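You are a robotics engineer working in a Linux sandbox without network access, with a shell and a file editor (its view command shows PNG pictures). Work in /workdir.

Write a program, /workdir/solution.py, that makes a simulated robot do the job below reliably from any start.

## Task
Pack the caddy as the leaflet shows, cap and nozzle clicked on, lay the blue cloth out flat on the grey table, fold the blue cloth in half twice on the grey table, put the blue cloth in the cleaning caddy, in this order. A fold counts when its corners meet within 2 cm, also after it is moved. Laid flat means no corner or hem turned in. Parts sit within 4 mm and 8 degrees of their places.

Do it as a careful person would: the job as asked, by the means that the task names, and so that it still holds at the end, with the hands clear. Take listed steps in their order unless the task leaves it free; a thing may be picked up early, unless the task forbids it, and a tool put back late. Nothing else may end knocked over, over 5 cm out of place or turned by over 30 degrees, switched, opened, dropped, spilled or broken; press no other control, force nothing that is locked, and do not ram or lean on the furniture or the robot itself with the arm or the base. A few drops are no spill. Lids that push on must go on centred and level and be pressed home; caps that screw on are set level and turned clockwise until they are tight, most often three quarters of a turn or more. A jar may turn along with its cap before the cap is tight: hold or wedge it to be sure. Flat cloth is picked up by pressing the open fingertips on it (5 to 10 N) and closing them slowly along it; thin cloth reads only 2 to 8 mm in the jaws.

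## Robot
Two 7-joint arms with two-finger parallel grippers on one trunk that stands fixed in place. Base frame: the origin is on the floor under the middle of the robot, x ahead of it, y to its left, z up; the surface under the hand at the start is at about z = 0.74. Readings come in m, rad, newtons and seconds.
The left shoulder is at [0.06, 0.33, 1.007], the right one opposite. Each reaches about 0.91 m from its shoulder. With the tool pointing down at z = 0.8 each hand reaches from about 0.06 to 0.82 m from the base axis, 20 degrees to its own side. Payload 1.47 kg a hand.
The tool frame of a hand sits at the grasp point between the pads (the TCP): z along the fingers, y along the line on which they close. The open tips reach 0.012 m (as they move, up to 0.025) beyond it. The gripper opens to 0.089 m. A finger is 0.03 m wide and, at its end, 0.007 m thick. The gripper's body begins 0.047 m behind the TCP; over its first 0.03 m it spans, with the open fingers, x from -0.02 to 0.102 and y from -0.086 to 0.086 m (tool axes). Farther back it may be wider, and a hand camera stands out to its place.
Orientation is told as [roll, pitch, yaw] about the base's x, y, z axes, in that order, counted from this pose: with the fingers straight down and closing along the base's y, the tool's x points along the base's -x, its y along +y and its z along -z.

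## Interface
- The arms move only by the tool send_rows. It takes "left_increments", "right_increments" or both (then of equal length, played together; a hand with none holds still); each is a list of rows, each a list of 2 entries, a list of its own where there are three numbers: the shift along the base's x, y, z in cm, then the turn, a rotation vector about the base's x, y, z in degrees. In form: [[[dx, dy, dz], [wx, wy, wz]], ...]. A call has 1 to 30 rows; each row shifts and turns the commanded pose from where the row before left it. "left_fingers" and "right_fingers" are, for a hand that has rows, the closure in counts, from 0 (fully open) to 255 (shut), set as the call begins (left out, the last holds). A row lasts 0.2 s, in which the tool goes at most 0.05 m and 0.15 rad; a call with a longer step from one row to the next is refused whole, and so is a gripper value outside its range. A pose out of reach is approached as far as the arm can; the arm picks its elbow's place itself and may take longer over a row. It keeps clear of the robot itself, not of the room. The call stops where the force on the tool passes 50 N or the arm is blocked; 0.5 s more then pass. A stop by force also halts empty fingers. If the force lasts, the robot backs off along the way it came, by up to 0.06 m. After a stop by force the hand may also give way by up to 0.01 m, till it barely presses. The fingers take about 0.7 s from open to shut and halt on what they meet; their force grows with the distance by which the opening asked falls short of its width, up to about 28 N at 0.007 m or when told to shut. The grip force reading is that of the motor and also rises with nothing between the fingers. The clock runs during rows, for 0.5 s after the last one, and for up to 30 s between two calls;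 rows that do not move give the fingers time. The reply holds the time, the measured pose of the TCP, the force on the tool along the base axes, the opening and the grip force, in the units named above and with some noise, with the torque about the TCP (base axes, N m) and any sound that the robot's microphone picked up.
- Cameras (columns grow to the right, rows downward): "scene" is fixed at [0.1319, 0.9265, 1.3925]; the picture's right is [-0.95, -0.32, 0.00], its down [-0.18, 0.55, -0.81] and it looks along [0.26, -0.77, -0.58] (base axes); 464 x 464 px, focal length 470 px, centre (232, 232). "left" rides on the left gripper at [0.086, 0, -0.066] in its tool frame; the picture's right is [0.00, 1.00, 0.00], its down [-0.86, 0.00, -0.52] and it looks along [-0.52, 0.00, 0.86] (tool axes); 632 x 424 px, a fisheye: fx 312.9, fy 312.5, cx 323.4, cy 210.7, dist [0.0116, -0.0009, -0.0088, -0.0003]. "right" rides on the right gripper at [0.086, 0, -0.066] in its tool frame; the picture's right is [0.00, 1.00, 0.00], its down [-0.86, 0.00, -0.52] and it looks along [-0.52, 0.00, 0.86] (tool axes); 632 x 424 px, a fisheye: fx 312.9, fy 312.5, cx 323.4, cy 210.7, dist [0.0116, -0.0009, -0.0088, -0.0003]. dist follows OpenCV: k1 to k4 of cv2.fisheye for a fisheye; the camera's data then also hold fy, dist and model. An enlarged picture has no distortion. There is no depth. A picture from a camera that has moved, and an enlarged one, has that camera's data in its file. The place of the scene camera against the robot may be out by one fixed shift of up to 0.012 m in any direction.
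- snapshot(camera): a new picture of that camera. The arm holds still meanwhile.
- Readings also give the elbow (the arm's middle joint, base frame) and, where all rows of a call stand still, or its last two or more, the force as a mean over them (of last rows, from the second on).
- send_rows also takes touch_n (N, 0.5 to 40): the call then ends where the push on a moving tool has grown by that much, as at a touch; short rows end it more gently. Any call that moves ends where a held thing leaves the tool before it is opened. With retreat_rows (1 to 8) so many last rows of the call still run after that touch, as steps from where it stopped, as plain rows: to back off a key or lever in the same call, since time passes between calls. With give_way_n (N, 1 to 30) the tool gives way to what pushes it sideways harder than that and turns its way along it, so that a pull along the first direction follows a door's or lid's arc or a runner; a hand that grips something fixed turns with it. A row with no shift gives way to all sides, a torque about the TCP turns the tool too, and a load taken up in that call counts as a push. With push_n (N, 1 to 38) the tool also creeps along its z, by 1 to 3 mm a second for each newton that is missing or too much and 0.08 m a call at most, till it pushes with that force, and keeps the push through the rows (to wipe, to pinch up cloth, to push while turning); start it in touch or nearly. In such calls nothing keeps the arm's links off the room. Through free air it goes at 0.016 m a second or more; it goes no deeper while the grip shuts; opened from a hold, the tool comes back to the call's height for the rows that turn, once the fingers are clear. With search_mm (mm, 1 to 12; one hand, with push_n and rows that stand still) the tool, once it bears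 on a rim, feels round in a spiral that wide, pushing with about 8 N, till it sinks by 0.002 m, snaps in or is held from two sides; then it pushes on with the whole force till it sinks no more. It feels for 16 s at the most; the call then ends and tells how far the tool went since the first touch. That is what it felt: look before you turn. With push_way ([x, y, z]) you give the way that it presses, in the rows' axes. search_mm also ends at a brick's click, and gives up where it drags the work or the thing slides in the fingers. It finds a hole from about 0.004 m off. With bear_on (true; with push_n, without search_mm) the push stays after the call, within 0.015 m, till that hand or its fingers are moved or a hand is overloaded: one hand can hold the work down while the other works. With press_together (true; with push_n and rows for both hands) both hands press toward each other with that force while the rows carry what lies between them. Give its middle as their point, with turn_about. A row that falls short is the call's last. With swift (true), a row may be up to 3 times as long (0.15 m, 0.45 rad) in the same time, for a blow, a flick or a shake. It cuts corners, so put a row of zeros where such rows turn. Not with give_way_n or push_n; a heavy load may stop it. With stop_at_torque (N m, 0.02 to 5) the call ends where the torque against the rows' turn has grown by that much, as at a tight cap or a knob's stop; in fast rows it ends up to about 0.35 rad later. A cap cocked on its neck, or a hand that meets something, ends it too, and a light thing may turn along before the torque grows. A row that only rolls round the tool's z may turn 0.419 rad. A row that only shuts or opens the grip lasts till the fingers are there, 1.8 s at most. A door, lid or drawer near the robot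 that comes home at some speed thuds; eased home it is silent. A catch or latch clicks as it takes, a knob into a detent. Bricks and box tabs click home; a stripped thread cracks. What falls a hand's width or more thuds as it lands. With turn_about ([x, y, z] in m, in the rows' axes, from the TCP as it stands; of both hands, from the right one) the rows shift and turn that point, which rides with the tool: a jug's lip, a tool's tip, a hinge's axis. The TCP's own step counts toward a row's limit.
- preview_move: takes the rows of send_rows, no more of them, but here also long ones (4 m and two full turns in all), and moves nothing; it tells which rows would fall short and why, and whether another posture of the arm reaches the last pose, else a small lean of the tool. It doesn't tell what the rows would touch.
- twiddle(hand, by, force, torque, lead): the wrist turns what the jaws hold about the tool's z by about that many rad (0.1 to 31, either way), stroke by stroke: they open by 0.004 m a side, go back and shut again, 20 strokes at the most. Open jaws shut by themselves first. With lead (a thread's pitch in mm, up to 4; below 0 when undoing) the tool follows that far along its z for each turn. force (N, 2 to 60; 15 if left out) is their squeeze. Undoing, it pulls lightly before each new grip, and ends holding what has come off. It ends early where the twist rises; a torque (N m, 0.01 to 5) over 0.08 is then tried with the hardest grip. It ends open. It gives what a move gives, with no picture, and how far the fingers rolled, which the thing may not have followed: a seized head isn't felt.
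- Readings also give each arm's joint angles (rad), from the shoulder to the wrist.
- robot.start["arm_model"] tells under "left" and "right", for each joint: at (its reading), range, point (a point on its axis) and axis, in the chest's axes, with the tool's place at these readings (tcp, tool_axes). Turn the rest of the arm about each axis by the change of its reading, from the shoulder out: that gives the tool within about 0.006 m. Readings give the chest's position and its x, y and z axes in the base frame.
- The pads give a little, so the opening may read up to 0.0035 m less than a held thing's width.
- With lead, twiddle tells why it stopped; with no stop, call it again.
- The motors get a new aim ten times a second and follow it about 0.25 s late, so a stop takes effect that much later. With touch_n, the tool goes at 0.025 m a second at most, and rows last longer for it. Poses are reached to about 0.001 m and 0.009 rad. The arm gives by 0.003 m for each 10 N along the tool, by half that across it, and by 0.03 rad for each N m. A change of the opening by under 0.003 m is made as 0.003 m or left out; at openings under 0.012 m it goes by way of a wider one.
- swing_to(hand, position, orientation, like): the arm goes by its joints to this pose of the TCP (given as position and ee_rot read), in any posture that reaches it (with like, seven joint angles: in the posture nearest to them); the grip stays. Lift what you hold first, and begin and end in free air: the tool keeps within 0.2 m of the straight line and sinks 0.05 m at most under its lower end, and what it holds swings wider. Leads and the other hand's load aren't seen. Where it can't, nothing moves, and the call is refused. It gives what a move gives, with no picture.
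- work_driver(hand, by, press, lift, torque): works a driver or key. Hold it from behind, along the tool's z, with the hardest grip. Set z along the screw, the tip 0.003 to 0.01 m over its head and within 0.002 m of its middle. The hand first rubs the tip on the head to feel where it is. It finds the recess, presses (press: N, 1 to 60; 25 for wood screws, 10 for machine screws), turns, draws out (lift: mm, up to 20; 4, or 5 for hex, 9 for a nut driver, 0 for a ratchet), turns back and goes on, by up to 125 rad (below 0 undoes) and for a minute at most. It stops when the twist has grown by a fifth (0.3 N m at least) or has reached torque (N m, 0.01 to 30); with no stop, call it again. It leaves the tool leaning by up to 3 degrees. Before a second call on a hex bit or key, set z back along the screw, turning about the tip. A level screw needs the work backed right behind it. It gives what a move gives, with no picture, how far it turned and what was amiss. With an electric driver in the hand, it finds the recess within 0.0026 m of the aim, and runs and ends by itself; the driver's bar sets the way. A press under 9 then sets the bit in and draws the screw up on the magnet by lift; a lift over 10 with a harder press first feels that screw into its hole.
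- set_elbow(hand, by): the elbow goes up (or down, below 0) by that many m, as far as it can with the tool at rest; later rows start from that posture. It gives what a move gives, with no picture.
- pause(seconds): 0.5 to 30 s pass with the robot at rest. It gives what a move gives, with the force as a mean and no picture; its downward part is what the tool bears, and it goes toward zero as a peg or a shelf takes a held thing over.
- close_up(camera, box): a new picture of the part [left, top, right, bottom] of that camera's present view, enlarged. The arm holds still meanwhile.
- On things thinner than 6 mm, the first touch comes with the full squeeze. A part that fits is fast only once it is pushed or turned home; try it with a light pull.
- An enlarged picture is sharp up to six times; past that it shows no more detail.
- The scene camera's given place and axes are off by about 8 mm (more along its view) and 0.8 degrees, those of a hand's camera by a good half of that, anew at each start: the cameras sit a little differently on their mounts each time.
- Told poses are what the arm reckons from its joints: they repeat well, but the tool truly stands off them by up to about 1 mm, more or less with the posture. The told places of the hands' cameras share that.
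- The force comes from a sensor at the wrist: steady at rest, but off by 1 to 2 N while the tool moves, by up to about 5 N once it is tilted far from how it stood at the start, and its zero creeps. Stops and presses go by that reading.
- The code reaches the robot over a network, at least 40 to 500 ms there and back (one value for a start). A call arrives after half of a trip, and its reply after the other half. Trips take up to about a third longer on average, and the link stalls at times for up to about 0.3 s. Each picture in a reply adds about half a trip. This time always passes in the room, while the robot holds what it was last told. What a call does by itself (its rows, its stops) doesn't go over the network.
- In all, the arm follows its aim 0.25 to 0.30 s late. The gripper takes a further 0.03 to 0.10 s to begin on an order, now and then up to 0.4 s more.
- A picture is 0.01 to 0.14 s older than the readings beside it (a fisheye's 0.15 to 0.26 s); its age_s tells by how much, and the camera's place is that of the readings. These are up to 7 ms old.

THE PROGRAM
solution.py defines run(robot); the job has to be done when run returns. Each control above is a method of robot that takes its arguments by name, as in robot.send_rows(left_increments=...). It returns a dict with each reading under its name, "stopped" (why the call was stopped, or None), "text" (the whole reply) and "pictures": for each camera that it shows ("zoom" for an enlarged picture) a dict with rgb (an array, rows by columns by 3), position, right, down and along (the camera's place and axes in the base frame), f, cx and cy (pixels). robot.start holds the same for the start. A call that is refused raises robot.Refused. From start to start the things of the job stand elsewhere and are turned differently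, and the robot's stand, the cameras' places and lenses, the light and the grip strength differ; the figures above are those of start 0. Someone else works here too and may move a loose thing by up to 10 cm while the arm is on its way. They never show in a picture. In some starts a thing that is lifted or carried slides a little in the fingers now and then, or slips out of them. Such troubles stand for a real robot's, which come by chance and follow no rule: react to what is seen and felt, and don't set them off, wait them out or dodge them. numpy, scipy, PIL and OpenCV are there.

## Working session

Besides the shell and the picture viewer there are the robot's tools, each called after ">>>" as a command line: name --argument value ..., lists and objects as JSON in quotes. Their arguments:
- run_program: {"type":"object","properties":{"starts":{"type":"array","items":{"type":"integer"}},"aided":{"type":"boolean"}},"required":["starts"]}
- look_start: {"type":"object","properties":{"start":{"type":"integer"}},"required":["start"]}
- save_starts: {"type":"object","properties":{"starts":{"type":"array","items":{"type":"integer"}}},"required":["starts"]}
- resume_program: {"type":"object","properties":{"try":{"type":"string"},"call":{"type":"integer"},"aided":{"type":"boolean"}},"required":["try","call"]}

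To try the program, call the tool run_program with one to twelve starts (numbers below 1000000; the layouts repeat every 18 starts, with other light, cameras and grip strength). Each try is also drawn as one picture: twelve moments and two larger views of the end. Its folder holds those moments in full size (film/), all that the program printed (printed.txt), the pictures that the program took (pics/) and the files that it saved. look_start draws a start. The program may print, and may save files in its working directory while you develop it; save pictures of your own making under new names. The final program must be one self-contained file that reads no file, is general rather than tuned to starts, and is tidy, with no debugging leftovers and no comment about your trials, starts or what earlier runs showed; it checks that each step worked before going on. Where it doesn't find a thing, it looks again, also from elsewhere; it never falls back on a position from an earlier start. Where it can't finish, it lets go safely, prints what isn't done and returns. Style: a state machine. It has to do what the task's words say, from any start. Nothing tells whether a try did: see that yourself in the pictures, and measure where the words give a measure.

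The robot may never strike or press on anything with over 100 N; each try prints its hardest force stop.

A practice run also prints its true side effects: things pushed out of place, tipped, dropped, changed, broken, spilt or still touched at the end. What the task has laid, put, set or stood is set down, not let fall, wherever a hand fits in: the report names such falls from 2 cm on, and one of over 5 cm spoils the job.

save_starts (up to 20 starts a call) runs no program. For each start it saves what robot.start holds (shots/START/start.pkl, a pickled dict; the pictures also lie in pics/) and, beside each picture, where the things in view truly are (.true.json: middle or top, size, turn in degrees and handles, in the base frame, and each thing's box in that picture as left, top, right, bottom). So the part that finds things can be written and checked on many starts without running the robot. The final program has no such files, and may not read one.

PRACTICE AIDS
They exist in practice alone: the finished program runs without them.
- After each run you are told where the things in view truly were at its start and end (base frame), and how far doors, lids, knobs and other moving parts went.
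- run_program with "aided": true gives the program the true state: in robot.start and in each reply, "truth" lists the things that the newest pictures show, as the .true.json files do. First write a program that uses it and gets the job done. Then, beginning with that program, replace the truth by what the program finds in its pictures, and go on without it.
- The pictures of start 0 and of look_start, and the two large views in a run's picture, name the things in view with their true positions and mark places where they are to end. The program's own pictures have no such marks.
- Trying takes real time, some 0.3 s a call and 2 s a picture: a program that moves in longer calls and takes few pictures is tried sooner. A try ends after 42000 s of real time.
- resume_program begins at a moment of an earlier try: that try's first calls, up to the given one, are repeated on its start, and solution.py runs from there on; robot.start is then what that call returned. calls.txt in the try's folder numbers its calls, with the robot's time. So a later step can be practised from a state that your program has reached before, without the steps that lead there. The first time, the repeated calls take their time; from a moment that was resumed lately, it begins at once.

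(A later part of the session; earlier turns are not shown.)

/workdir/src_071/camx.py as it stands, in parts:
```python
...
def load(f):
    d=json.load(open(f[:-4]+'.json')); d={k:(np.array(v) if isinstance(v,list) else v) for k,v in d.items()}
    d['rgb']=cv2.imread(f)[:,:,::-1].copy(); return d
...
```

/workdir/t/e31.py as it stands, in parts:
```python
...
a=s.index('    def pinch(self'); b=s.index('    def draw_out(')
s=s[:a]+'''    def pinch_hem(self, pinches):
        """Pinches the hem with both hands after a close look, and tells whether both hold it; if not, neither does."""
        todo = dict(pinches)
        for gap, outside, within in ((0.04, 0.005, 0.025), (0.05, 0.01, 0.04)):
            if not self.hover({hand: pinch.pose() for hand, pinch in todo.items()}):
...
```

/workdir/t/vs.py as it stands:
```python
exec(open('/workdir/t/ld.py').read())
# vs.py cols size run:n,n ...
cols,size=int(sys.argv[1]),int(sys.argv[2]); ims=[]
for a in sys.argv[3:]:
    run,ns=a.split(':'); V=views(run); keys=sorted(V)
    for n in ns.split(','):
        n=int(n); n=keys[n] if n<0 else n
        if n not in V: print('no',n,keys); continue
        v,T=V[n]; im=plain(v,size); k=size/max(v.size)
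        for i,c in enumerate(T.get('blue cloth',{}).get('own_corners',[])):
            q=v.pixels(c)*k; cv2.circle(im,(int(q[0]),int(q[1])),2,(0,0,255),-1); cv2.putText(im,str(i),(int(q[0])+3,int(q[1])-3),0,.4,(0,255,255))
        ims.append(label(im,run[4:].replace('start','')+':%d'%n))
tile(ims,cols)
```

>>> run_program --starts '[252,253,254,255,256,257,258,259,261,262,265,356]' --aided true

```text
start 252: the program ran to its end; ended at 171 s after 92 calls; force stops 0; side effects: none; picture: runs/073_start252/film.png
truly, at the start (base frame, m): cleaning caddy middle [0.472, -0.429, 0.755], turned 90.0 degrees; screen spray middle [0.522, 0.172, 0.758], turned -156.0 degrees; keyboard brush middle [0.402, 0.252, 0.802], turned -66.0 degrees; air blower middle [0.544, 0.315, 0.805], turned 124.0 degrees; spray cap middle [0.347, 0.207, 0.773], turned 173.0 degrees; blower nozzle middle [0.436, 0.307, 0.764], turned -93.0 degrees; blue cloth middle [0.446, -0.007, 0.761], its own corners [[0.474, 0.104, 0.741], [0.386, -0.002, 0.741], [0.39, -0.12, 0.741], [0.54, 0.031, 0.744]], 24% lying open; grey table top [0.595, -0.085, 0.74], turned 90.0 degrees; cleaning caddy top [0.508, -0.43, 0.745], turned 90.0 degrees; parts board middle [0.402, 0.252, 0.753], turned -66.0 degrees; teal t-shirt middle [0.813, -0.486, 0.776], its own corners (two of the hem, then the upper outer ends) [[0.734, -0.49, 0.745], [0.806, -0.482, 0.745], [0.862, -0.584, 0.745], [0.758, -0.409, 0.745]], the middle of its top edge [0.897, -0.509, 0.749], 20% lying open
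truly, at the end (base frame, m): cleaning caddy middle [0.472, -0.429, 0.755], turned 90.0 degrees; screen spray middle [0.522, 0.172, 0.758], turned -156.0 degrees; keyboard brush middle [0.402, 0.252, 0.802], turned -66.0 degrees; air blower middle [0.544, 0.315, 0.805], turned 124.0 degrees; spray cap middle [0.347, 0.207, 0.773], turned 173.0 degrees; blower nozzle middle [0.436, 0.307, 0.764], turned -93.0 degrees; blue cloth middle [0.46, -0.091, 0.741], its own corners [[0.634, -0.26, 0.741], [0.286, -0.265, 0.741], [0.283, 0.08, 0.749], [0.632, 0.091, 0.741]], 100% lying open; grey table top [0.595, -0.085, 0.74], turned 90.0 degrees; cleaning caddy top [0.508, -0.43, 0.745], turned 90.0 degrees
0 packed 2 done t=170 open 1.00 top 9 C [[634, -260, 1], [286, -265, 1], [283, 80,

start 253: the program ran to its end; ended at 286 s after 142 calls; force stops 0; side effects: none; picture: runs/073_start253/film.png
truly, at the start (base frame, m): cleaning caddy middle [0.453, -0.323, 0.755], turned -135.0 degrees; screen spray middle [0.612, 0.462, 0.759], turned 4.0 degrees; keyboard brush middle [0.486, 0.341, 0.802], turned -87.0 degrees; air blower middle [0.639, 0.314, 0.805], turned 128.0 degrees; spray cap middle [0.362, 0.298, 0.773], turned -163.0 degrees; blower nozzle middle [0.346, 0.393, 0.746], turned 98.0 degrees; blue cloth middle [0.441, 0.025, 0.761], its own corners [[0.445, 0.136, 0.741], [0.406, 0.023, 0.741], [0.403, -0.119, 0.741], [0.537, 0.071, 0.742]], 24% lying open; grey table top [0.595, 0.015, 0.74], turned 90.0 degrees; cleaning caddy top [0.427, -0.297, 0.745], turned -135.0 degrees; parts board middle [0.486, 0.341, 0.753], turned -87.0 degrees
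truly, at the end (base frame, m): cleaning caddy middle [0.453, -0.323, 0.755], turned -135.0 degrees; screen spray middle [0.612, 0.462, 0.759], turned 4.0 degrees; keyboard brush middle [0.486, 0.341, 0.802], turned -87.0 degrees; air blower middle [0.639, 0.314, 0.805], turned 128.0 degrees; spray cap middle [0.362, 0.298, 0.773], turned -163.0 degrees; blower nozzle middle [0.346, 0.393, 0.746], turned 98.0 degrees; blue cloth middle [0.481, 0.077, 0.741], its own corners [[0.659, -0.1, 0.747], [0.656, 0.249, 0.741], [0.304, 0.256, 0.741], [0.303, -0.099, 0.743]], 100% lying open; grey table top [0.595, 0.015, 0.74], turned 90.0 degrees; cleaning caddy top [0.427, -0.297, 0.745], turned -135.0 degrees
0 packed 2 done t=285 open 1.00 top 7 C [[659, -100, 7], [656, 249, 1], [304, 256,

start 254: the program ran to its end; ended at 205 s after 103 calls; force stops 0; side effects: none; picture: runs/073_start254/film.png
truly, at the start (base frame, m): cleaning caddy middle [0.472, -0.367, 0.755], turned 159.0 degrees; screen spray middle [0.449, 0.275, 0.811], turned -51.0 degrees; keyboard brush middle [0.394, 0.294, 0.802], turned -82.0 degrees; air blower middle [0.515, 0.429, 0.766], turned -172.0 degrees; spray cap middle [0.215, 0.195, 0.755], turned 109.0 degrees; blower nozzle middle [0.336, 0.322, 0.764], turned 75.0 degrees; blue cloth middle [0.444, -0.024, 0.762], its own corners [[0.472, 0.076, 0.741], [0.383, -0.019, 0.741], [0.402, -0.145, 0.741], [0.524, 0.034, 0.741]], 24% lying open; grey table top [0.595, -0.085, 0.74], turned 90.0 degrees; cleaning caddy top [0.485, -0.333, 0.745], turned 159.0 degrees; parts board middle [0.394, 0.294, 0.753], turned -82.0 degrees
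truly, at the end (base frame, m): cleaning caddy middle [0.472, -0.367, 0.755], turned 159.0 degrees; screen spray middle [0.449, 0.275, 0.811], turned -51.0 degrees; keyboard brush middle [0.394, 0.294, 0.802], turned -82.0 degrees; air blower middle [0.515, 0.429, 0.766], turned -172.0 degrees; spray cap middle [0.215, 0.195, 0.755], turned 109.0 degrees; blower nozzle middle [0.336, 0.322, 0.764], turned 75.0 degrees; blue cloth middle [0.492, 0.023, 0.741], its own corners [[0.312, 0.201, 0.741], [0.317, -0.149, 0.741], [0.67, -0.153, 0.741], [0.668, 0.196, 0.741]], 100% lying open; grey table top [0.595, -0.085, 0.74], turned 90.0 degrees; cleaning caddy top [0.485, -0.333, 0.745], turned 159.0 degrees
0 packed 2 done t=205 open 1.00 top 7 C [[312, 201, 1], [317, -149, 1], [670, -153

start 255: the program ran to its end; ended at 354 s after 175 calls; force stops 0; side effects: none; picture: runs/073_start255/film.png
truly, at the start (base frame, m): cleaning caddy middle [0.467, -0.447, 0.755], turned 127.0 degrees; screen spray middle [0.473, 0.212, 0.811], turned 85.0 degrees; keyboard brush middle [0.42, 0.249, 0.802], turned -102.0 degrees; air blower middle [0.56, 0.236, 0.805], turned -67.0 degrees; spray cap middle [0.302, 0.248, 0.773], turned 34.0 degrees; blower nozzle middle [0.343, 0.19, 0.746], turned -178.0 degrees; blue cloth middle [0.359, -0.024, 0.76], its own corners [[0.404, 0.068, 0.741], [0.307, 0.009, 0.741], [0.276, -0.134, 0.741], [0.471, -0.032, 0.741]], 25% lying open; grey table top [0.595, -0.085, 0.74], turned 90.0 degrees; cleaning caddy top [0.496, -0.425, 0.745], turned 127.0 degrees; parts board middle [0.42, 0.249, 0.753], turned -102.0 degrees
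truly, at the end (base frame, m): cleaning caddy middle [0.467, -0.447, 0.755], turned 127.0 degrees; screen spray middle [0.473, 0.212, 0.811], turned 85.0 degrees; keyboard brush middle [0.42, 0.249, 0.802], turned -102.0 degrees; air blower middle [0.56, 0.236, 0.805], turned -67.0 degrees; spray cap middle [0.302, 0.248, 0.773], turned 34.0 degrees; blower nozzle middle [0.343, 0.19, 0.746], turned -178.0 degrees; blue cloth middle [0.457, -0.045, 0.742], its own corners [[0.614, 0.115, 0.741], [0.644, -0.196, 0.741], [0.3, -0.242, 0.745], [0.266, 0.107, 0.741]], 98% lying open; grey table top [0.595, -0.085, 0.74], turned 90.0 degrees; cleaning caddy top [0.496, -0.425, 0.745], turned 127.0 degrees
truly, parts that move: cardboard file first side turns from 90 (shut) to 0 (open) degrees: -0 at the start, -0 to -0 on the way, -0 at the end; cardboard file second side turns from 90 (shut) to 0 (open) degrees: -0 at the start, -0 to -0 on the way, -0 at the end
0 packed 2 done t=354 open 0.98 top 18 C [[614, 115, 1], [644, -196, 1], [300, -24

start 256: the program ran to its end; ended at 414 s after 217 calls; force stops 1, the hardest at 60 N; side effects: none; picture: runs/073_start256/film.png
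truly, at the start (base frame, m): cleaning caddy middle [0.434, -0.289, 0.755], turned 151.0 degrees; screen spray middle [0.458, 0.396, 0.811], turned -94.0 degrees; keyboard brush middle [0.397, 0.4, 0.802], turned -94.0 degrees; air blower middle [0.52, 0.287, 0.766], turned 3.0 degrees; spray cap middle [0.224, 0.464, 0.754], turned -156.0 degrees; blower nozzle middle [0.409, 0.352, 0.746], turned -78.0 degrees; blue cloth middle [0.41, 0.029, 0.763], its own corners [[0.447, 0.132, 0.741], [0.374, 0.061, 0.741], [0.345, -0.113, 0.741], [0.52, 0.069, 0.742]], 26% lying open; grey table top [0.595, 0.015, 0.74], turned 90.0 degrees; cleaning caddy top [0.452, -0.257, 0.745], turned 151.0 degrees; parts board middle [0.397, 0.4, 0.753], turned -94.0 degrees
truly, at the end (base frame, m): cleaning caddy middle [0.434, -0.289, 0.755], turned 151.0 degrees; screen spray middle [0.457, 0.398, 0.811], turned -95.0 degrees; keyboard brush middle [0.397, 0.4, 0.802], turned -94.0 degrees; air blower middle [0.52, 0.287, 0.766], turned 3.0 degrees; spray cap middle [0.224, 0.464, 0.754], turned -156.0 degrees; blower nozzle middle [0.409, 0.352, 0.746], turned -78.0 degrees; blue cloth middle [0.441, 0.07, 0.744], its own corners [[0.584, -0.128, 0.742], [0.606, 0.161, 0.741], [0.288, 0.147, 0.741], [0.239, -0.057, 0.743]], 80% lying open; grey table top [0.595, 0.015, 0.74], turned 90.0 degrees; cleaning caddy top [0.452, -0.257, 0.745], turned 151.0 degrees
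truly, parts that move: cardboard file low inner wall turns from 90 (shut) to 0 (open) degrees: -0 at the start, -0 to -0 on the way, -0 at the end
GIVEUP could not find two corners of the cloth
0 packed 1 done t=414 open 0.80 top 32 C [[584, -128, 2], [606, 161, 1], [288, 147

start 257: the program ran to its end; ended at 203 s after 101 calls; force stops 0; side effects: none; picture: runs/073_start257/film.png
truly, at the start (base frame, m): cleaning caddy middle [0.417, -0.348, 0.755], turned 25.0 degrees; screen spray middle [0.561, 0.254, 0.758], turned -175.0 degrees; keyboard brush middle [0.393, 0.349, 0.802], turned -86.0 degrees; air blower middle [0.533, 0.464, 0.766], turned -2.0 degrees; spray cap middle [0.336, 0.379, 0.773], turned 66.0 degrees; blower nozzle middle [0.205, 0.307, 0.746], turned -29.0 degrees; blue cloth middle [0.45, 0.09, 0.759], its own corners [[0.491, 0.197, 0.741], [0.421, 0.1, 0.741], [0.368, -0.042, 0.741], [0.555, 0.11, 0.742]], 26% lying open; grey table top [0.595, 0.015, 0.74], turned 90.0 degrees; cleaning caddy top [0.432, -0.381, 0.745], turned 25.0 degrees; parts board middle [0.393, 0.349, 0.753], turned -86.0 degrees
truly, at the end (base frame, m): cleaning caddy middle [0.417, -0.348, 0.755], turned 25.0 degrees; screen spray middle [0.561, 0.254, 0.758], turned -175.0 degrees; keyboard brush middle [0.393, 0.349, 0.802], turned -86.0 degrees; air blower middle [0.533, 0.464, 0.766], turned -2.0 degrees; spray cap middle [0.336, 0.379, 0.773], turned 66.0 degrees; blower nozzle middle [0.205, 0.307, 0.746], turned -29.0 degrees; blue cloth middle [0.484, 0.027, 0.741], its own corners [[0.331, 0.217, 0.741], [0.666, 0.174, 0.752], [0.64, -0.172, 0.741], [0.29, -0.119, 0.741]], 98% lying open; grey table top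 [0.595, 0.015, 0.74], turned 90.0 degrees; cleaning caddy top [0.432, -0.381, 0.745], turned 25.0 degrees
0 packed 2 done t=202 open 0.98 top 12 C [[331, 217, 1], [666, 174, 12], [640, -17

start 258: the program ran to its end; ended at 315 s after 168 calls; force stops 0; side effects: none; picture: runs/073_start258/film.png
truly, at the start (base frame, m): cleaning caddy middle [0.459, -0.435, 0.755], turned -161.0 degrees; screen spray middle [0.577, 0.344, 0.811], turned 51.0 degrees; keyboard brush middle [0.483, 0.288, 0.802], turned -76.0 degrees; air blower middle [0.633, 0.223, 0.766], turned -168.0 degrees; spray cap middle [0.352, 0.328, 0.754], turned -169.0 degrees; blower nozzle middle [0.532, 0.311, 0.764], turned 124.0 degrees; blue cloth middle [0.413, -0.066, 0.761], its own corners [[0.434, 0.034, 0.741], [0.351, -0.059, 0.741], [0.374, -0.185, 0.741], [0.496, -0.016, 0.741]], 25% lying open; grey table top [0.595, -0.085, 0.74], turned 90.0 degrees; cleaning caddy top [0.447, -0.401, 0.745], turned -161.0 degrees; parts board middle [0.483, 0.288, 0.753], turned -76.0 degrees
truly, at the end (base frame, m): cleaning caddy middle [0.459, -0.435, 0.755], turned -161.0 degrees; screen spray middle [0.577, 0.344, 0.811], turned 51.0 degrees; keyboard brush middle [0.483, 0.288, 0.802], turned -76.0 degrees; air blower middle [0.634, 0.223, 0.766], turned -168.0 degrees; spray cap middle [0.352, 0.328, 0.754], turned -169.0 degrees; blower nozzle middle [0.532, 0.311, 0.764], turned 124.0 degrees; blue cloth middle [0.426, -0.021, 0.741], its own corners [[0.247, 0.158, 0.741], [0.601, 0.154, 0.741], [0.6, -0.195, 0.741], [0.253, -0.19, 0.741]], 100% lying open; grey table top [0.595, -0.085, 0.74], turned 90.0 degrees; cleaning caddy top [0.447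, -0.401, 0.745], turned -161.0 degrees
truly, parts that move: cardboard file first side turns from 90 (shut) to 0 (open) degrees: -0 at the start, -0 to -0 on the way, -0 at the end; cardboard file first side low ear turns from 90 (shut) to 0 (open) degrees: 0 at the start, 0 to 0 on the way, 0 at the end; cardboard file low outer wall turns from 90 (shut) to 0 (open) degrees: 0 at the start, 0 to 0 on the way, 0 at the end; cardboard file second side turns from 90 (shut) to 0 (open) degrees: -0 at the start, -0 to -0 on the way, -0 at the end
0 packed 2 done t=315 open 1.00 top 12 C [[247, 158, 1], [601, 154, 1], [600, -195

start 259: the program ran to its end; ended at 421 s after 179 calls; force stops 0; side effects: none; picture: runs/073_start259/film.png
truly, at the start (base frame, m): cleaning caddy middle [0.426, -0.499, 0.755], turned 35.0 degrees; screen spray middle [0.435, 0.359, 0.811], turned 170.0 degrees; keyboard brush middle [0.53, 0.314, 0.802], turned -101.0 degrees; air blower middle [0.678, 0.253, 0.805], turned 65.0 degrees; spray cap middle [0.376, 0.33, 0.773], turned -13.0 degrees; blower nozzle middle [0.601, 0.265, 0.764], turned 72.0 degrees; blue cloth middle [0.484, -0.026, 0.759], its own corners [[0.514, 0.082, 0.741], [0.456, -0.024, 0.741], [0.409, -0.156, 0.741], [0.592, 0.017, 0.744]], 27% lying open; grey table top [0.595, -0.085, 0.74], turned 90.0 degrees; cleaning caddy top [0.447, -0.529, 0.745], turned 35.0 degrees; teal t-shirt middle [0.813, -0.485, 0.776], its own corners (two of the hem, then the upper outer ends) [[0.734, -0.49, 0.745], [0.806, -0.482, 0.745], [0.863, -0.584, 0.745], [0.758, -0.409, 0.745]], the middle of its top edge [0.897, -0.508, 0.749], 20% lying open; returns basket middle [0.81, -0.495, 0.76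], turned -90.0 degrees; caddy leaflet middle [0.856, -0.107, 0.873], turned -89.0 degrees; parts board middle [0.53, 0.314, 0.753], turned -101.0 degrees
truly, at the end (base frame, m): cleaning caddy middle [0.426, -0.499, 0.755], turned 35.0 degrees; screen spray middle [0.435, 0.359, 0.811], turned 170.0 degrees; keyboard brush middle [0.53, 0.314, 0.802], turned -101.0 degrees; air blower middle [0.678, 0.253, 0.805], turned 65.0 degrees; spray cap middle [0.376, 0.33, 0.773], turned -13.0 degrees; blower nozzle middle [0.601, 0.265, 0.764], turned 72.0 degrees; blue cloth middle [0.439, 0.023, 0.742], its own corners [[0.269, 0.198, 0.752], [0.615, 0.194, 0.743], [0.615, -0.154, 0.741], [0.267, -0.148, 0.741]], 97% lying open; grey table top [0.595, -0.085, 0.74], turned 90.0 degrees; cleaning caddy top [0.447, -0.529, 0.745], turned 35.0 degrees
0 packed 2 done t=420 open 0.97 top 12 C [[269, 198, 12], [615, 194, 3], [615, -15

start 261: the program ran to its end; ended at 430 s after 211 calls; force stops 0; side effects: cc cloth is still touched; picture: runs/073_start261/film.png
truly, at the start (base frame, m): cleaning caddy middle [0.485, -0.422, 0.755], turned 75.0 degrees; screen spray middle [0.331, 0.294, 0.811], turned 116.0 degrees; keyboard brush middle [0.457, 0.334, 0.802], turned -73.0 degrees; air blower middle [0.541, 0.243, 0.766], turned 60.0 degrees; spray cap middle [0.413, 0.25, 0.754], turned -163.0 degrees; blower nozzle middle [0.553, 0.427, 0.754], turned 178.0 degrees; blue cloth middle [0.418, 0.067, 0.762], its own corners [[0.452, 0.169, 0.741], [0.358, 0.083, 0.741], [0.358, -0.044, 0.741], [0.514, 0.126, 0.742]], 25% lying open; grey table top [0.595, -0.035, 0.74], turned 90.0 degrees; cleaning caddy top [0.52, -0.432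, 0.745], turned 75.0 degrees; parts board middle [0.457, 0.334, 0.753], turned -73.0 degrees
truly, at the end (base frame, m): cleaning caddy middle [0.485, -0.422, 0.755], turned 75.0 degrees; screen spray middle [0.331, 0.294, 0.811], turned 116.0 degrees; keyboard brush middle [0.457, 0.334, 0.802], turned -73.0 degrees; air blower middle [0.541, 0.243, 0.766], turned 60.0 degrees; spray cap middle [0.413, 0.25, 0.754], turned -163.0 degrees; blower nozzle middle [0.553, 0.427, 0.754], turned 178.0 degrees; blue cloth middle [0.427, 0.016, 0.748], its own corners [[0.304, -0.179, 0.755], [0.607, -0.07, 0.752], [0.543, 0.117, 0.749], [0.368, 0.09, 0.741]], 66% lying open; grey table top [0.595, -0.035, 0.74], turned 90.0 degrees; cleaning caddy top [0.52, -0.432, 0.745], turned 75.0 degrees; parts board middle [0.457, 0.334, 0.753], turned -73.0 degrees; caddy leaflet middle [0.868, -0.049, 0.873], turned -92.0 degrees
GIVEUP could not lay the cloth flat
0 packed 1 done t=430 open 0.66 top 40 C [[304, -179, 15], [607, -70, 12], [543, 1

start 262: the program ran to its end; ended at 136 s after 63 calls; force stops 0; side effects: none; picture: runs/073_start262/film.png
truly, at the start (base frame, m): cleaning caddy middle [0.448, -0.498, 0.755], turned 4.0 degrees; screen spray middle [0.301, 0.389, 0.758], turned -108.0 degrees; keyboard brush middle [0.518, 0.302, 0.802], turned -108.0 degrees; air blower middle [0.626, 0.145, 0.766], turned 155.0 degrees; spray cap middle [0.469, 0.416, 0.755], turned 111.0 degrees; blower nozzle middle [0.536, 0.235, 0.746], turned 39.0 degrees; blue cloth middle [0.441, 0.042, 0.761], its own corners [[0.474, 0.15, 0.741], [0.4, 0.07, 0.741], [0.377, -0.086, 0.741], [0.559, 0.046, 0.745]], 24% lying open; grey table top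 [0.595, -0.085, 0.74], turned 90.0 degrees; cleaning caddy top [0.45, -0.534, 0.745], turned 4.0 degrees; teal t-shirt middle [0.813, -0.486, 0.776], its own corners (two of the hem, then the upper outer ends) [[0.734, -0.49, 0.745], [0.806, -0.482, 0.745], [0.862, -0.584, 0.745], [0.758, -0.409, 0.745]], the middle of its top edge [0.897, -0.509, 0.749], 20% lying open; returns basket middle [0.81, -0.495, 0.76], turned -90.0 degrees; parts board middle [0.518, 0.302, 0.753], turned -108.0 degrees; caddy leaflet middle [0.882, -0.06, 0.873], turned -90.0 degrees
truly, at the end (base frame, m): cleaning caddy middle [0.448, -0.498, 0.755], turned 4.0 degrees; screen spray middle [0.301, 0.389, 0.758], turned -108.0 degrees; keyboard brush middle [0.518, 0.302, 0.802], turned -108.0 degrees; air blower middle [0.626, 0.145, 0.766], turned 155.0 degrees; spray cap middle [0.469, 0.416, 0.755], turned 111.0 degrees; blower nozzle middle [0.536, 0.235, 0.746], turned 39.0 degrees; blue cloth middle [0.458, -0.076, 0.742], its own corners [[0.326, 0.138, 0.741], [0.256, -0.199, 0.741], [0.591, -0.29, 0.741], [0.665, 0.05, 0.741]], 97% lying open; grey table top [0.595, -0.085, 0.74], turned 90.0 degrees; cleaning caddy top [0.45, -0.534, 0.745], turned 4.0 degrees
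0 packed 2 done t=135 open 0.97 top 18 C [[326, 138, 1], [256, -199, 1], [591, -29

start 265: the program ran to its end; ended at 379 s after 195 calls; force stops 0; side effects: cc cloth is still touched; picture: runs/073_start265/film.png
truly, at the start (base frame, m): cleaning caddy middle [0.453, -0.346, 0.755], turned 119.0 degrees; screen spray middle [0.36, 0.147, 0.759], turned 4.0 degrees; keyboard brush middle [0.382, 0.275, 0.802], turned -84.0 degrees; air blower middle [0.533, 0.298, 0.805], turned -96.0 degrees; spray cap middle [0.454, 0.306, 0.773], turned -95.0 degrees; blower nozzle middle [0.348, 0.271, 0.764], turned 99.0 degrees; blue cloth middle [0.392, -0.056, 0.763], its own corners [[0.403, 0.055, 0.741], [0.338, -0.037, 0.741], [0.352, -0.171, 0.741], [0.481, 0.006, 0.741]], 23% lying open; grey table top [0.595, -0.085, 0.74], turned 90.0 degrees; cleaning caddy top [0.484, -0.329, 0.745], turned 119.0 degrees; parts board middle [0.382, 0.275, 0.753], turned -84.0 degrees; caddy leaflet middle [0.845, -0.112, 0.873], turned -89.0 degrees
truly, at the end (base frame, m): cleaning caddy middle [0.453, -0.346, 0.755], turned 119.0 degrees; screen spray middle [0.424, 0.151, 0.759], turned -176.0 degrees; keyboard brush middle [0.383, 0.309, 0.802], turned -95.0 degrees; air blower middle [0.535, 0.303, 0.805], turned -106.0 degrees; spray cap middle [0.46, 0.325, 0.773], turned -106.0 degrees; blower nozzle middle [0.349, 0.311, 0.764], turned 90.0 degrees; blue cloth middle [0.472, 0.003, 0.744], its own corners [[0.311, 0.186, 0.741], [0.32, -0.151, 0.741], [0.619, -0.177, 0.741], [0.611, 0.178, 0.741]], 90% lying open; grey table top [0.595, -0.085, 0.74], turned 90.0 degrees; cleaning caddy top [0.484, -0.329, 0.745], turned 119.0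 degrees; caddy leaflet middle [0.845, -0.112, 0.873], turned -89.0 degrees; parts board middle [0.383, 0.309, 0.753], turned -95.0 degrees; teal t-shirt middle [0.813, -0.485, 0.776], its own corners (two of the hem, then the upper outer ends) [[0.734, -0.49, 0.745], [0.806, -0.482, 0.745], [0.863, -0.584, 0.745], [0.758, -0.409, 0.745]], the middle of its top edge [0.897, -0.508, 0.749], 20% lying open; returns basket middle [0.81, -0.495, 0.76], turned -90.0 degrees; cardboard file low outer wall middle [0.59, 0.352, 0.391], turned to 0.0 degrees (shut 90.0, open 0.0); cardboard file low wall top middle [0.59, 0.384, 0.391], turned to -0.0 degrees (shut 90.0, open 0.0)
truly, parts that move: cardboard file low outer wall turns from 90 (shut) to 0 (open) degrees: 0 at the start, 0 to 0 on the way, 0 at the end; cardboard file low wall top turns from 90 (shut) to 0 (open) degrees: -0 at the start, -0 to -0 on the way, -0 at the end
GIVEUP could not lay the cloth flat
0 packed 1 done t=379 open 0.90 top 40 C [[311, 186, 1], [320, -151, 1], [619, -17

start 356: the program ran to its end; ended at 194 s after 93 calls; force stops 0; side effects: none; picture: runs/073_start356/film.png
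truly, at the start (base frame, m): cleaning caddy middle [0.457, -0.304, 0.755], turned 121.0 degrees; screen spray middle [0.438, 0.257, 0.758], turned 174.0 degrees; keyboard brush middle [0.421, 0.372, 0.802], turned -98.0 degrees; air blower middle [0.562, 0.317, 0.805], turned -147.0 degrees; spray cap middle [0.478, 0.438, 0.754], turned 126.0 degrees; blower nozzle middle [0.553, 0.422, 0.746], turned 152.0 degrees; blue cloth middle [0.391, 0.142, 0.757], its own corners [[0.431, 0.231, 0.741], [0.338, 0.173, 0.741], [0.301, 0.052, 0.741], [0.519, 0.174, 0.744]], 29% lying open; grey table top [0.595, 0.015, 0.74], turned 90.0 degrees; cleaning caddy top [0.488, -0.285, 0.745], turned 121.0 degrees; parts board middle [0.421, 0.372, 0.753], turned -98.0 degrees
truly, at the end (base frame, m): cleaning caddy middle [0.457, -0.304, 0.755], turned 121.0 degrees; screen spray middle [0.443, 0.285, 0.758], turned 173.0 degrees; keyboard brush middle [0.432, 0.406, 0.802], turned -109.0 degrees; air blower middle [0.559, 0.324, 0.805], turned -159.0 degrees; spray cap middle [0.483, 0.452, 0.754], turned 136.0 degrees; blower nozzle middle [0.557, 0.431, 0.746], turned 157.0 degrees; blue cloth middle [0.493, 0.043, 0.741], its own corners [[0.316, 0.223, 0.741], [0.318, -0.133, 0.741], [0.666, -0.138, 0.743], [0.665, 0.211, 0.748]], 99% lying open; grey table top [0.595, 0.015, 0.74], turned 90.0 degrees; cleaning caddy top [0.488, -0.285, 0.745], turned 121.0 degrees
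truly, parts that move: light switch rocker turns from -7 (shut) to 7 (open) degrees: 7 at the start, 7 to 7 on the way, 7 at the end
0 packed 2 done t=194 open 0.99 top 18 C [[316, 223, 1], [318, -133, 1], [666, -13
```

```bash
cd /workdir && cat > t/g3.py <<'E'
import re,glob,sys
for f in sorted(glob.glob('runs/%s*/log.txt'%sys.argv[1])):
    out=[]
    for l in open(f):
        if l.strip().startswith('choose'):
            ch=re.findall(r"\('([lr])', '(C\d|--)[^']*', '(P?)'\)",l); o=re.search(r'out (-?\d+)',l); n=re.search(r'#(\d+)',l).group(1)
            out.append('| %s:%s%s%s'%(n,{'take_hem':'','draw_clear':'D','take_one_place':'ONE','find_corners':'NONE'}[l.split()[1]],''.join(a[1]+a[2] for a in ch),'' if not o else 'n' if abs(int(o.group(1)))>90 else 'f'))
        m=re.match(r'#\d+ t=\d+ real=\d+ CHECK_FLAT .* open (\S+)',l)
        if m: out.append('>'+m.group(1)[1:] if m.group(1)<'1' else '>1')
        m=re.match(r'#\d+ t=\d+ real=\d+ (DRAW_OUT|BRUSH_OUT) gaps \S+ \S+ apart (\d+)',l)
        if m: out.append(m.group(1)[0].replace('D','w')+m.group(2))
        if 'TRAIL_CLOTH' in l: out.append('TR')
        if 'STOP' in l and 'passed' in l: out.append('!F')
    print(f[5:-8].replace('_start','_'),' '.join(out))
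E
python3 t/g3.py 073; grep -n -B12 -A6 "passed" runs/073_start256/log.txt | cut -c1-220
```

```text
073_252 | 21:C2--Pf TR | 45:----Pf w348 >.67 | 65:DC2n | 77:C2C1n B319 w315 >1
073_253 | 21:D--Pf | 33:DC3f | 45:C3C2f TR | 64:C1--Pf | 79:C1--Pf w236 >.67 | 109:C0--Pf B235 w231 >.98 | 129:C2C3n w328 >1
073_254 | 21:C2--Pf TR | 45:----Pn w204 >.39 | 70:C3--Pf B222 w220 >.89 | 90:C0C1n w322 >1
073_255 | 21:C2--Pf TR | 45:----Pf | 60:----Pf w293 >.43 | 85:C1--Pn B208 w205 >.84 | 106:DC1f | 118:DC1f | 130:DC1f | 142:C0--Pf w194 >.80 | 160:C1--Pf B219 w216 >.98
073_256 | 28:C2--Pf TR | 56:C0--Pn | 71:C0--Pn | 86:C0--Pn | 101:C0--Pn | 116:C0--Pn | 131:C0--Pn | 146:C0--Pf w160 >.35 !F | 179:C3--Pn B247 w243 >.63 | 199:C0--Pf w179 >.80
073_257 | 21:C3C2f TR | 40:----Pn | 48:C3C0Pn w212 >.45 | 68:C2--Pf B192 w190 >.81 | 88:C0C3n w314 >.98
073_258 | 21:C2--Pf TR | 45:C3--f w349 >.47 | 65:C0--Pn | 74:C2--Pn B202 w199 >.87 | 99:DC2f | 111:DC2n | 123:DC2f | 135:C1--Pf w217 >.84 | 153:C2--Pf B274 w271 >1
073_259 | 21:C3C2f TR | 40:C2--Pn w193 >.39 | 65:C2--Pf B189 w186 >.78 | 85:DC3f | 97:DC3f | 109:DC3f | 121:----f | 129:C2--Pf | 144:----Pf | 159:----Pn w207 >.97
073_261 | 21:C3C2f TR | 40:----Pf w240 >.44 | 60:C2--Pn B215 w210 >.42 | 87:----Pf w233 >.44 | 107:C2--Pn | 116:C0--Pn B347 w342 >.50 | 143:C0--Pf | 151:----Pf | 159:C0--Pf | 167:----Pf w192 >.58 | 185:C0--Pn B250 w246 >.67 | 205:C2--Pf
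073_262 | 21:C3C2f TR | 45:C3--Pf w229 >.97
073_265 | 29:C3C2f TR | 48:C3--Pf | 75:C3C2f w324 >.95 | 93:C3C2f B322 w318 >.96 | 113:C3C2f w326 >.96 | 131:C3C2f B326 w323 >.96 | 151:C3C2f w325 >.96 | 169:C3C2f B326 w322 >.96 | 189:C3C2f
073_356 | 29:C3C2f TR | 55:----Pf w238 >.78 | 78:C0C1n B315 w312 >.99
114-      pinch right C0[-2  3] s-0.16 #155
115-      holds [('r', 2.8, 0.7665)]
116-      holds [('r', 2.8, 0.7903)]
117-      holds [('l', 88.8, 1.0461)]
118-      pinch left -- s-1.07 #161
119-      holds [('l', 2.3, 0.7691)]
120-#164 t=312 real=677 HANG_CLOTH gaps 2.3 2.8 apart 132 open 0.19 top 56 C [[535, -106, 25], [490, 13, 1], [555, -4, 10], [453, -32, 29]]
121-      holds [('l', 2.3, 1.115), ('r', 2.8, 1.1212)]
122-   #166 send_rows STOP stopped in row 1 (left hand): the force on the tool changed by as much as was asked (hand on the other arm); t
123-      holds [('l', 2.3, 1.1154), ('r', 2.8, 1.122)]
124-#166 t=316 real=696 DRAW_OUT gaps 2.3 2.8 apart 160 open 0.15 top 374 C [[190, 31, 357], [289, 127, 157], [229, 171, 356], [172, 152, 97]]
125-#168 t=322 real=718 CHECK_FLAT gaps 49.9 49.9 apart 157 open 0.35 top 64 C [[565, -123, 1], [504, -22, 1], [603, 9, 2], [326, 63, 7]]
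126:   #169 send_rows STOP stopped in row 4 (right hand): the force on the tool passed its limit at 60 N (the readings are from after the
127-      NOT ARRIVED left [ 240.8   13.5 -256.9] q [ 0.417  0.716  0.166  1.264 -0.157  1.227  1.873] want [ 0.9412 -0.2484  0.0003  1.8923 -0.2911  1.2981  0.9921]
128-      NOT ARRIVED right [ 154.9  196.3 -184. ] q [ 0.342  0.197  0.065  2.136 -0.145  0.63  -0.784] want [ 0.012  -0.9504 -0.      2.711  -0.0083  0.8399  0.0158]
129-      slab tan True [ 0.4347 -0.2875  0.769 ] 151 1.00
130-      quad len [225 108 253 241] dents [17  2 16 42] tips [28 19 11 51] ['--', '--', 'C3[-12  -7]', '--'] #174
131-#174 t=328 real=726 FIND_CORNERS gaps 88.8 88.8 apart 341 open 0.35 top 64 C [[565, -123, 1], [504, -22, 1], [603, 9, 2], [326, 63, 7]]
132-      slab tan True [ 0.435  -0.2876  0.769 ] 151 1.00
```

```bash
cd /workdir && grep -E "quad|CHECK_FLAT" runs/073_start265/log.txt | cut -c1-200 | head -8; sed -n '/#56 /,/#86 /p' runs/073_start256/log.txt | cut -c1-170 | tr -s ' '; python3 t/vs.py 4 380 073_start265:93,113,131,151 073_start256:56,58,64,71,146,148,155,161
```

```text
#85 t=163 real=458 CHECK_FLAT gaps 50.4 50.4 apart 321 open 0.95 top 41 C [[313, 181, 1], [304, -149, 1], [635, -181, 1], [635, 173, 1]]
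      quad len [338 346 359 349] dents [ 3 26  6  2] tips [ 2 19 29  4] ['C3[-4  0]', 'C0[-20  -4]', '--', 'C2[-1  5]'] #88
#105 t=205 real=553 CHECK_FLAT gaps 50.4 49.9 apart 318 open 0.96 top 39 C [[313, 193, 1], [300, -141, 1], [632, -179, 1], [638, 178, 1]]
      quad len [336 351 359 351] dents [ 4 24  4  2] tips [ 2 14 27  3] ['C3[-3 -5]', 'C0[-13  -2]', '--', 'C2[0 2]'] #108
#123 t=239 real=619 CHECK_FLAT gaps 50.4 49.7 apart 323 open 0.96 top 41 C [[305, 188, 1], [303, -148, 1], [634, -180, 1], [634, 178, 1]]
      quad len [340 345 359 350] dents [ 4 23  5  4] tips [ 4 14 26  4] ['C3[-1 -4]', 'C0[-12  -9]', '--', 'C2[2 4]'] #126
#143 t=280 real=705 CHECK_FLAT gaps 49.7 50.4 apart 324 open 0.96 top 40 C [[293, 182, 1], [301, -153, 1], [634, -179, 1], [624, 180, 1]]
      quad len [341 347 359 349] dents [ 5 23  5  4] tips [ 6 12 26  5] ['C3[ 0 -6]', 'C0[-10  -7]', '--', 'C2[1 4]'] #146
 choose take_hem [('r', 'C0[ 0 -1] s0.62', ''), ('l', '-- s-0.40', 'P')] out 162 [423 87] #56 top 0.24/1 -- C2; 0.24/1 -- C2; 0.24/1 -- C2;
#56 t=97 real=261 TAKE_HEM gaps 88.8 88.3 apart 300 open 0.22 top 58 C [[373, 134, 1], [492, 168, 1], [446, 101, 5], [447, 218, 22]]
 holds [('r', 88.3, 1.0465)]
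 pinch right C0[0 2] s0.29 #58
 holds [('r', 2.3, 0.7664)]
 holds [('r', 2.3, 0.7915)]
 holds [('l', 88.8, 1.0462)]
 pinch left None #64
#66 t=119 real=307 FIND_CORNERS gaps 39.6 49.9 apart 185 open 0.22 top 57 C [[373, 89, 1], [481, 157, 1], [446, 86, 5], [423, 191, 23]]
 slab tan True [ 0.4353 -0.287 0.769 ] 152 0.92
 slab wood True [0.3945 0.4007 0.758 ] 266 0.80
 choose take_hem [('r', 'C0[-1 1] s0.56', ''), ('l', '-- s0.05', 'P')] out 168 [462 78] #71 top 0.19/-1 -- C0; 0.16/-1 -- C0; 0.16/-1 -- C0;
#71 t=126 real=322 TAKE_HEM gaps 88.8 88.8 apart 299 open 0.22 top 57 C [[373, 89, 1], [481, 157, 1], [446, 86, 5], [423, 191, 23]]
 holds [('r', 88.8, 1.0464)]
 pinch right C0[-1 2] s0.24 #73
 holds [('r', 2.3, 0.7664)]
 holds [('r', 2.3, 0.7911)]
 holds [('l', 88.8, 1.0471)]
 pinch left None #79
#81 t=147 real=376 FIND_CORNERS gaps 40.5 49.9 apart 189 open 0.22 top 59 C [[378, 42, 1], [468, 133, 1], [454, 59, 4], [404, 153, 25]]
 slab tan True [ 0.435 -0.2873 0.769 ] 151 0.96
 slab wood True [0.3946 0.4007 0.758 ] 266 0.81
 choose take_hem [('r', 'C0[-2 1] s0.37', ''), ('l', '-- s-0.43', 'P')] out 162 [423 87] #86 top 0.17/-1 -- C0; 0.15/-1 -- C0; 0.15/-1 -- C0;
```

View /workdir/v/a.png

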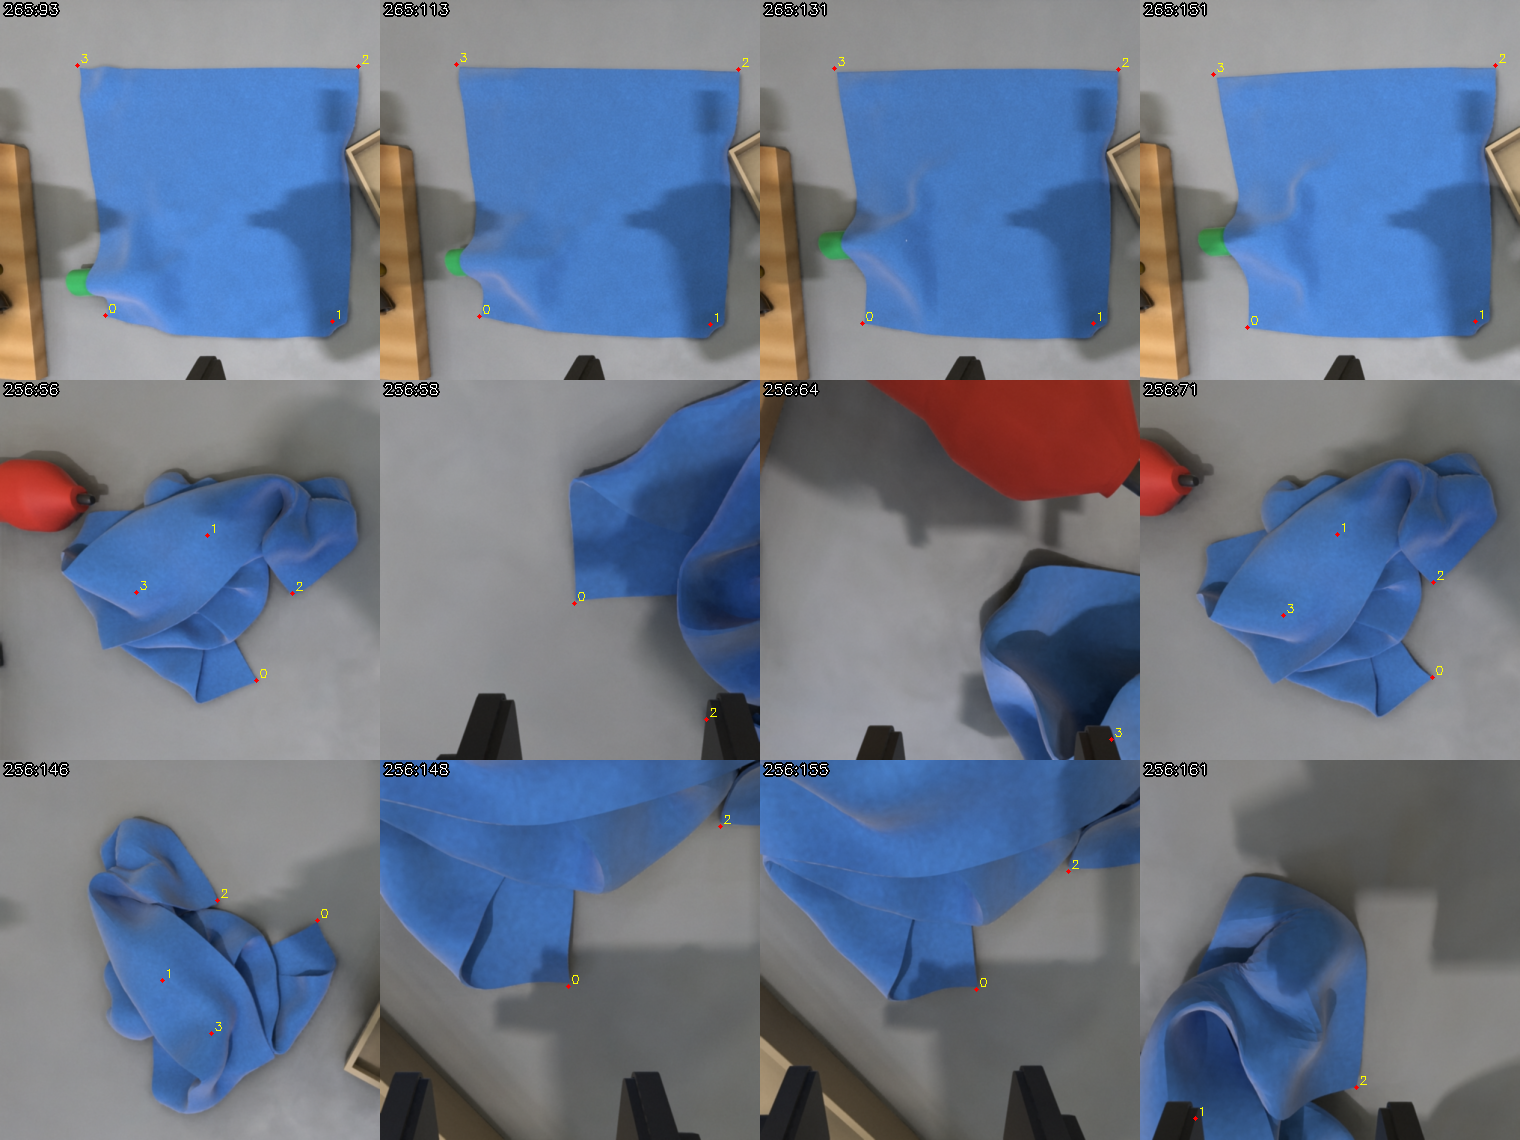

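```bash
cd /workdir && python3 - <<'E'
import pickle,numpy as np
C=pickle.load(open('runs/073_start256/calls.pkl','rb'))
for c in C:
    if c[0] in (165,166,167,168,169,170):
        r=c[3]; print(c[0],c[1],{k:np.round(r[k],3).tolist() for k in r if k in('left_position','right_position','left_ee_rot','right_ee_rot','left_force','right_force','left_elbow','right_elbow')}); 
        if r.get('stopped'): print('   ',r['stopped'][:400]); print('    ',r.get('text','')[:700].replace('\n',' | '))
        if c[0]==169: print(np.round(c[2]['left_increments'][:5],1).tolist()); print(np.round(c[2]['right_increments'][:5],1).tolist())
E
grep -n "def hand_shape" -A22 src/d_room.py
```

```text
165 send_rows {'left_position': [0.239, 0.208, 1.115], 'left_ee_rot': [-0.044, 0.014, -1.744], 'left_force': [14.5, -7.8, -1.3], 'left_elbow': [-0.105, 0.402, 1.244], 'right_position': [0.193, 0.055, 1.121], 'right_ee_rot': [0.036, -0.012, -1.716], 'right_force': [-13.3, 8.5, -0.2], 'right_elbow': [0.018, -0.327, 1.302]}
166 send_rows {'left_position': [0.238, 0.208, 1.115], 'left_ee_rot': [-0.04, 0.017, -1.747], 'left_force': [0.6, -0.3, -0.5], 'left_elbow': [-0.106, 0.401, 1.244], 'right_position': [0.192, 0.055, 1.122], 'right_ee_rot': [0.035, -0.014, -1.714], 'right_force': [-0.3, 0.2, -0.3], 'right_elbow': [0.019, -0.327, 1.302]}
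    stopped in row 1 (left hand): the force on the tool changed by as much as was asked (hand on the other arm); the commanded pose now lies on the row's line, as far along as the tool got
     time_s: 316.1 | left_position: [0.2382, 0.2081, 1.1154] | left_ee_rot: [-0.04, 0.017, -1.747] | left_force: [0.6, -0.3, -0.5] | left_moment: [0.01, 0.07, -0.01] | left_finger_gap: 0.0023 | left_grip_force: 27.9 | left_joint angles: [0.433, -0.827, 0.089, 2.265, 0.063, 1.747, 1.895] | left_elbow: [-0.1061, 0.4008, 1.244] | right_position: [0.192, 0.0549, 1.122] | right_ee_rot: [0.035, -0.014, -1.714] | right_force: [-0.3, 0.2, -0.3] | right_moment: [-0.03, -0.02, 0.09] | right_finger_gap: 0.0028 | right_grip_force: 27.8 | right_joint angles: [0.63, -0.26, 0.531, 1.826, 0.093, 1.545, -0.284] | right_elbow: [0.0191, -0.3269, 1.3021] | left joints allow a turn about the tool's z of: [6.283, -2.269] | right joints allow a turn abou
167 send_rows {'left_position': [0.585, 0.057, 0.803], 'left_ee_rot': [-0.035, 0.007, -1.742], 'left_force': [17.9, -1.0, -6.7], 'left_elbow': [0.259, 0.251, 1.214], 'right_position': [0.539, -0.094, 0.805], 'right_ee_rot': [0.037, 0.028, -1.712], 'right_force': [-17.6, 1.3, 6.2], 'right_elbow': [0.212, -0.268, 1.255]}
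168 send_rows {'left_position': [0.633, 0.047, 0.832], 'left_ee_rot': [-0.038, 0.005, -1.74], 'left_force': [19.3, -1.2, -5.7], 'left_elbow': [0.281, 0.241, 1.186], 'right_position': [0.588, -0.104, 0.835], 'right_ee_rot': [0.038, 0.024, -1.71], 'right_force': [-19.3, 1.1, 5.6], 'right_elbow': [0.228, -0.27, 1.245]}
169 send_rows {'left_position': [0.616, 0.016, 0.882], 'left_ee_rot': [-0.042, 0.051, -1.873], 'left_force': [1.1, 1.5, 0.9], 'left_elbow': [0.268, 0.228, 1.194], 'right_position': [0.55, -0.131, 0.875], 'right_ee_rot': [0.19, 0.058, -1.839], 'right_force': [-1.9, 2.1, -0.8], 'right_elbow': [0.161, -0.29, 1.284]}
    stopped in row 4 (right hand): the force on the tool passed its limit at 60 N (the readings are from after the stop) (hand on the other arm); the commanded pose is now the measured one
     time_s: 323.7 | left_position: [0.6162, 0.0163, 0.8817] | left_ee_rot: [-0.042, 0.051, -1.873] | left_force: [1.1, 1.5, 0.9] | left_moment: [-0.16, 0.06, -0.01] | left_finger_gap: 0.0888 | left_grip_force: 0.3 | left_joint angles: [0.417, 0.716, 0.166, 1.264, -0.157, 1.227, 1.873] | left_elbow: [0.2679, 0.2279, 1.1941] | right_position: [0.5502, -0.1309, 0.8751] | right_ee_rot: [0.19, 0.058, -1.839] | right_force: [-1.9, 2.1, -0.8] | right_moment: [-0.21, -0.14, -0.05] | right_finger_gap: 0.0888 | right_grip_force: 0.0 | right_joint angles: [0.342, 0.197, 0.065, 2.136, -0.145, 0.63, -0.784] | right_elbow: [0.1611, -0.2898, 1.2842] | left joints allow a turn about the tool's z of: [5.236, -1.396] | right joints allow a turn abo
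[[[0.0, 0.0, 0.0], [0.0, 0.0, 0.0]], [[-1.5, -1.5, 2.6], [1.0, -1.8, -7.3]], [[-1.8, -1.4, 2.5], [1.0, -1.7, -7.2]], [[-1.9, -1.2, 2.6], [1.0, -1.7, -7.1]], [[-2.1, -0.9, 2.6], [1.1, -1.6, -6.9]]]
[[[-0.4, -2.3, 1.9], [0.6, -2.3, -6.6]], [[-0.8, -2.3, 1.9], [0.8, -2.3, -6.7]], [[-1.1, -2.3, 1.9], [1.1, -2.2, -6.7]], [[-1.4, -2.2, 1.9], [1.3, -2.2, -6.8]], [[-1.6, -2.2, 1.9], [1.5, -2.2, -6.7]]]
170 close_up {}
115:def hand_shape(narrow, wide):
116-    """Points on the fingers and on the rest of the hand, in the tool frame, over a range of openings."""
117-    tip, inner, outer = tip_length(narrow), narrow / 2, wide / 2
118-    fingers = box_points((-0.015, 0.015), (inner, outer + 0.0075), (tip - 0.04, tip), 0.009)
119-    rest = np.r_[box_points((-0.02, 0.02), (outer, outer + 0.042), (-0.075, tip - 0.046), 0.02),
120-                 box_points((-0.02, 0.102), (0.0, 0.025), (-0.09, -0.047), 0.024),
121-                 box_points((-0.038, 0.038), (0.0, 0.05), (-0.15, -0.08), 0.026),
122-                 box_points((-0.042, 0.042), (0.0, 0.04), (-0.29, -0.17), 0.03)]
123-    return tuple(np.r_[points, points * [1, -1, 1]] for points in (fingers, rest))
124-
125-
126-class Obstacles:
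127-    """Heights round the table, widened by several margins, and how far a hand keeps above them."""
128-
129-    def __init__(self, heights):
130-        self.maps = {margin: widened(heights, margin) for margin in (0.0025, 0.008, 0.02, 0.045)}
131-
132-    def above(self, points, margin):
133-        return (points[..., 2] - look_up(self.maps[margin], points)).min(-1)
134-
135-    def clearance(self, p, R, points, margin):
136-        """For each pose, the least height over the obstacles of points that ride with the tool."""
137-        return self.above(p[:, None] + points @ R.transpose(0, 2, 1), margin)
```

```bash
cd /workdir && grep -c "other arm" runs/0[5-7]*/log.txt | grep -v ":0" ; cat > t/g4.py <<'E'
import pickle,numpy as np,glob,sys
# calls that end with opposed forces on both hands
for f in sorted(glob.glob('runs/0[67]*/calls.pkl')):
    out=[]
    for c in pickle.load(open(f,'rb')):
        r=c[3]
        if c[1]=='send_rows' and 'left_force' in r:
            a,b=np.array(r['left_force']),np.array(r['right_force'])
            if np.linalg.norm(a[:2])>7 and np.linalg.norm(a+b)<.4*np.linalg.norm(a):
                d=np.array(r['right_position'])-r['left_position']; out.append('#%d %dN along %d apart %d z%.2f'%(c[0],np.linalg.norm(a),a@d/np.linalg.norm(d),1000*np.linalg.norm(d),r['left_position'][2]))
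    if out: print(f[5:-10],'; '.join(out[:6]))
E
python3 t/g4.py
```

```text
runs/051_start78/log.txt:1
runs/063_start164/log.txt:7
runs/064_start164/log.txt:4
runs/067_start182/log.txt:7
runs/070_start212/log.txt:4
runs/073_start256/log.txt:1
runs/073_start258/log.txt:4
runs/073_start261/log.txt:2
071_start230 #187 17N along 16 apart 198 z1.11; #209 9N along 8 apart 181 z1.11; #210 7N along 7 apart 179 z1.12
073_start254 #77 8N along 8 apart 223 z1.12
073_start256 #165 16N along 3 apart 159 z1.11; #167 19N along -4 apart 157 z0.80; #168 20N along -4 apart 157 z0.83
```

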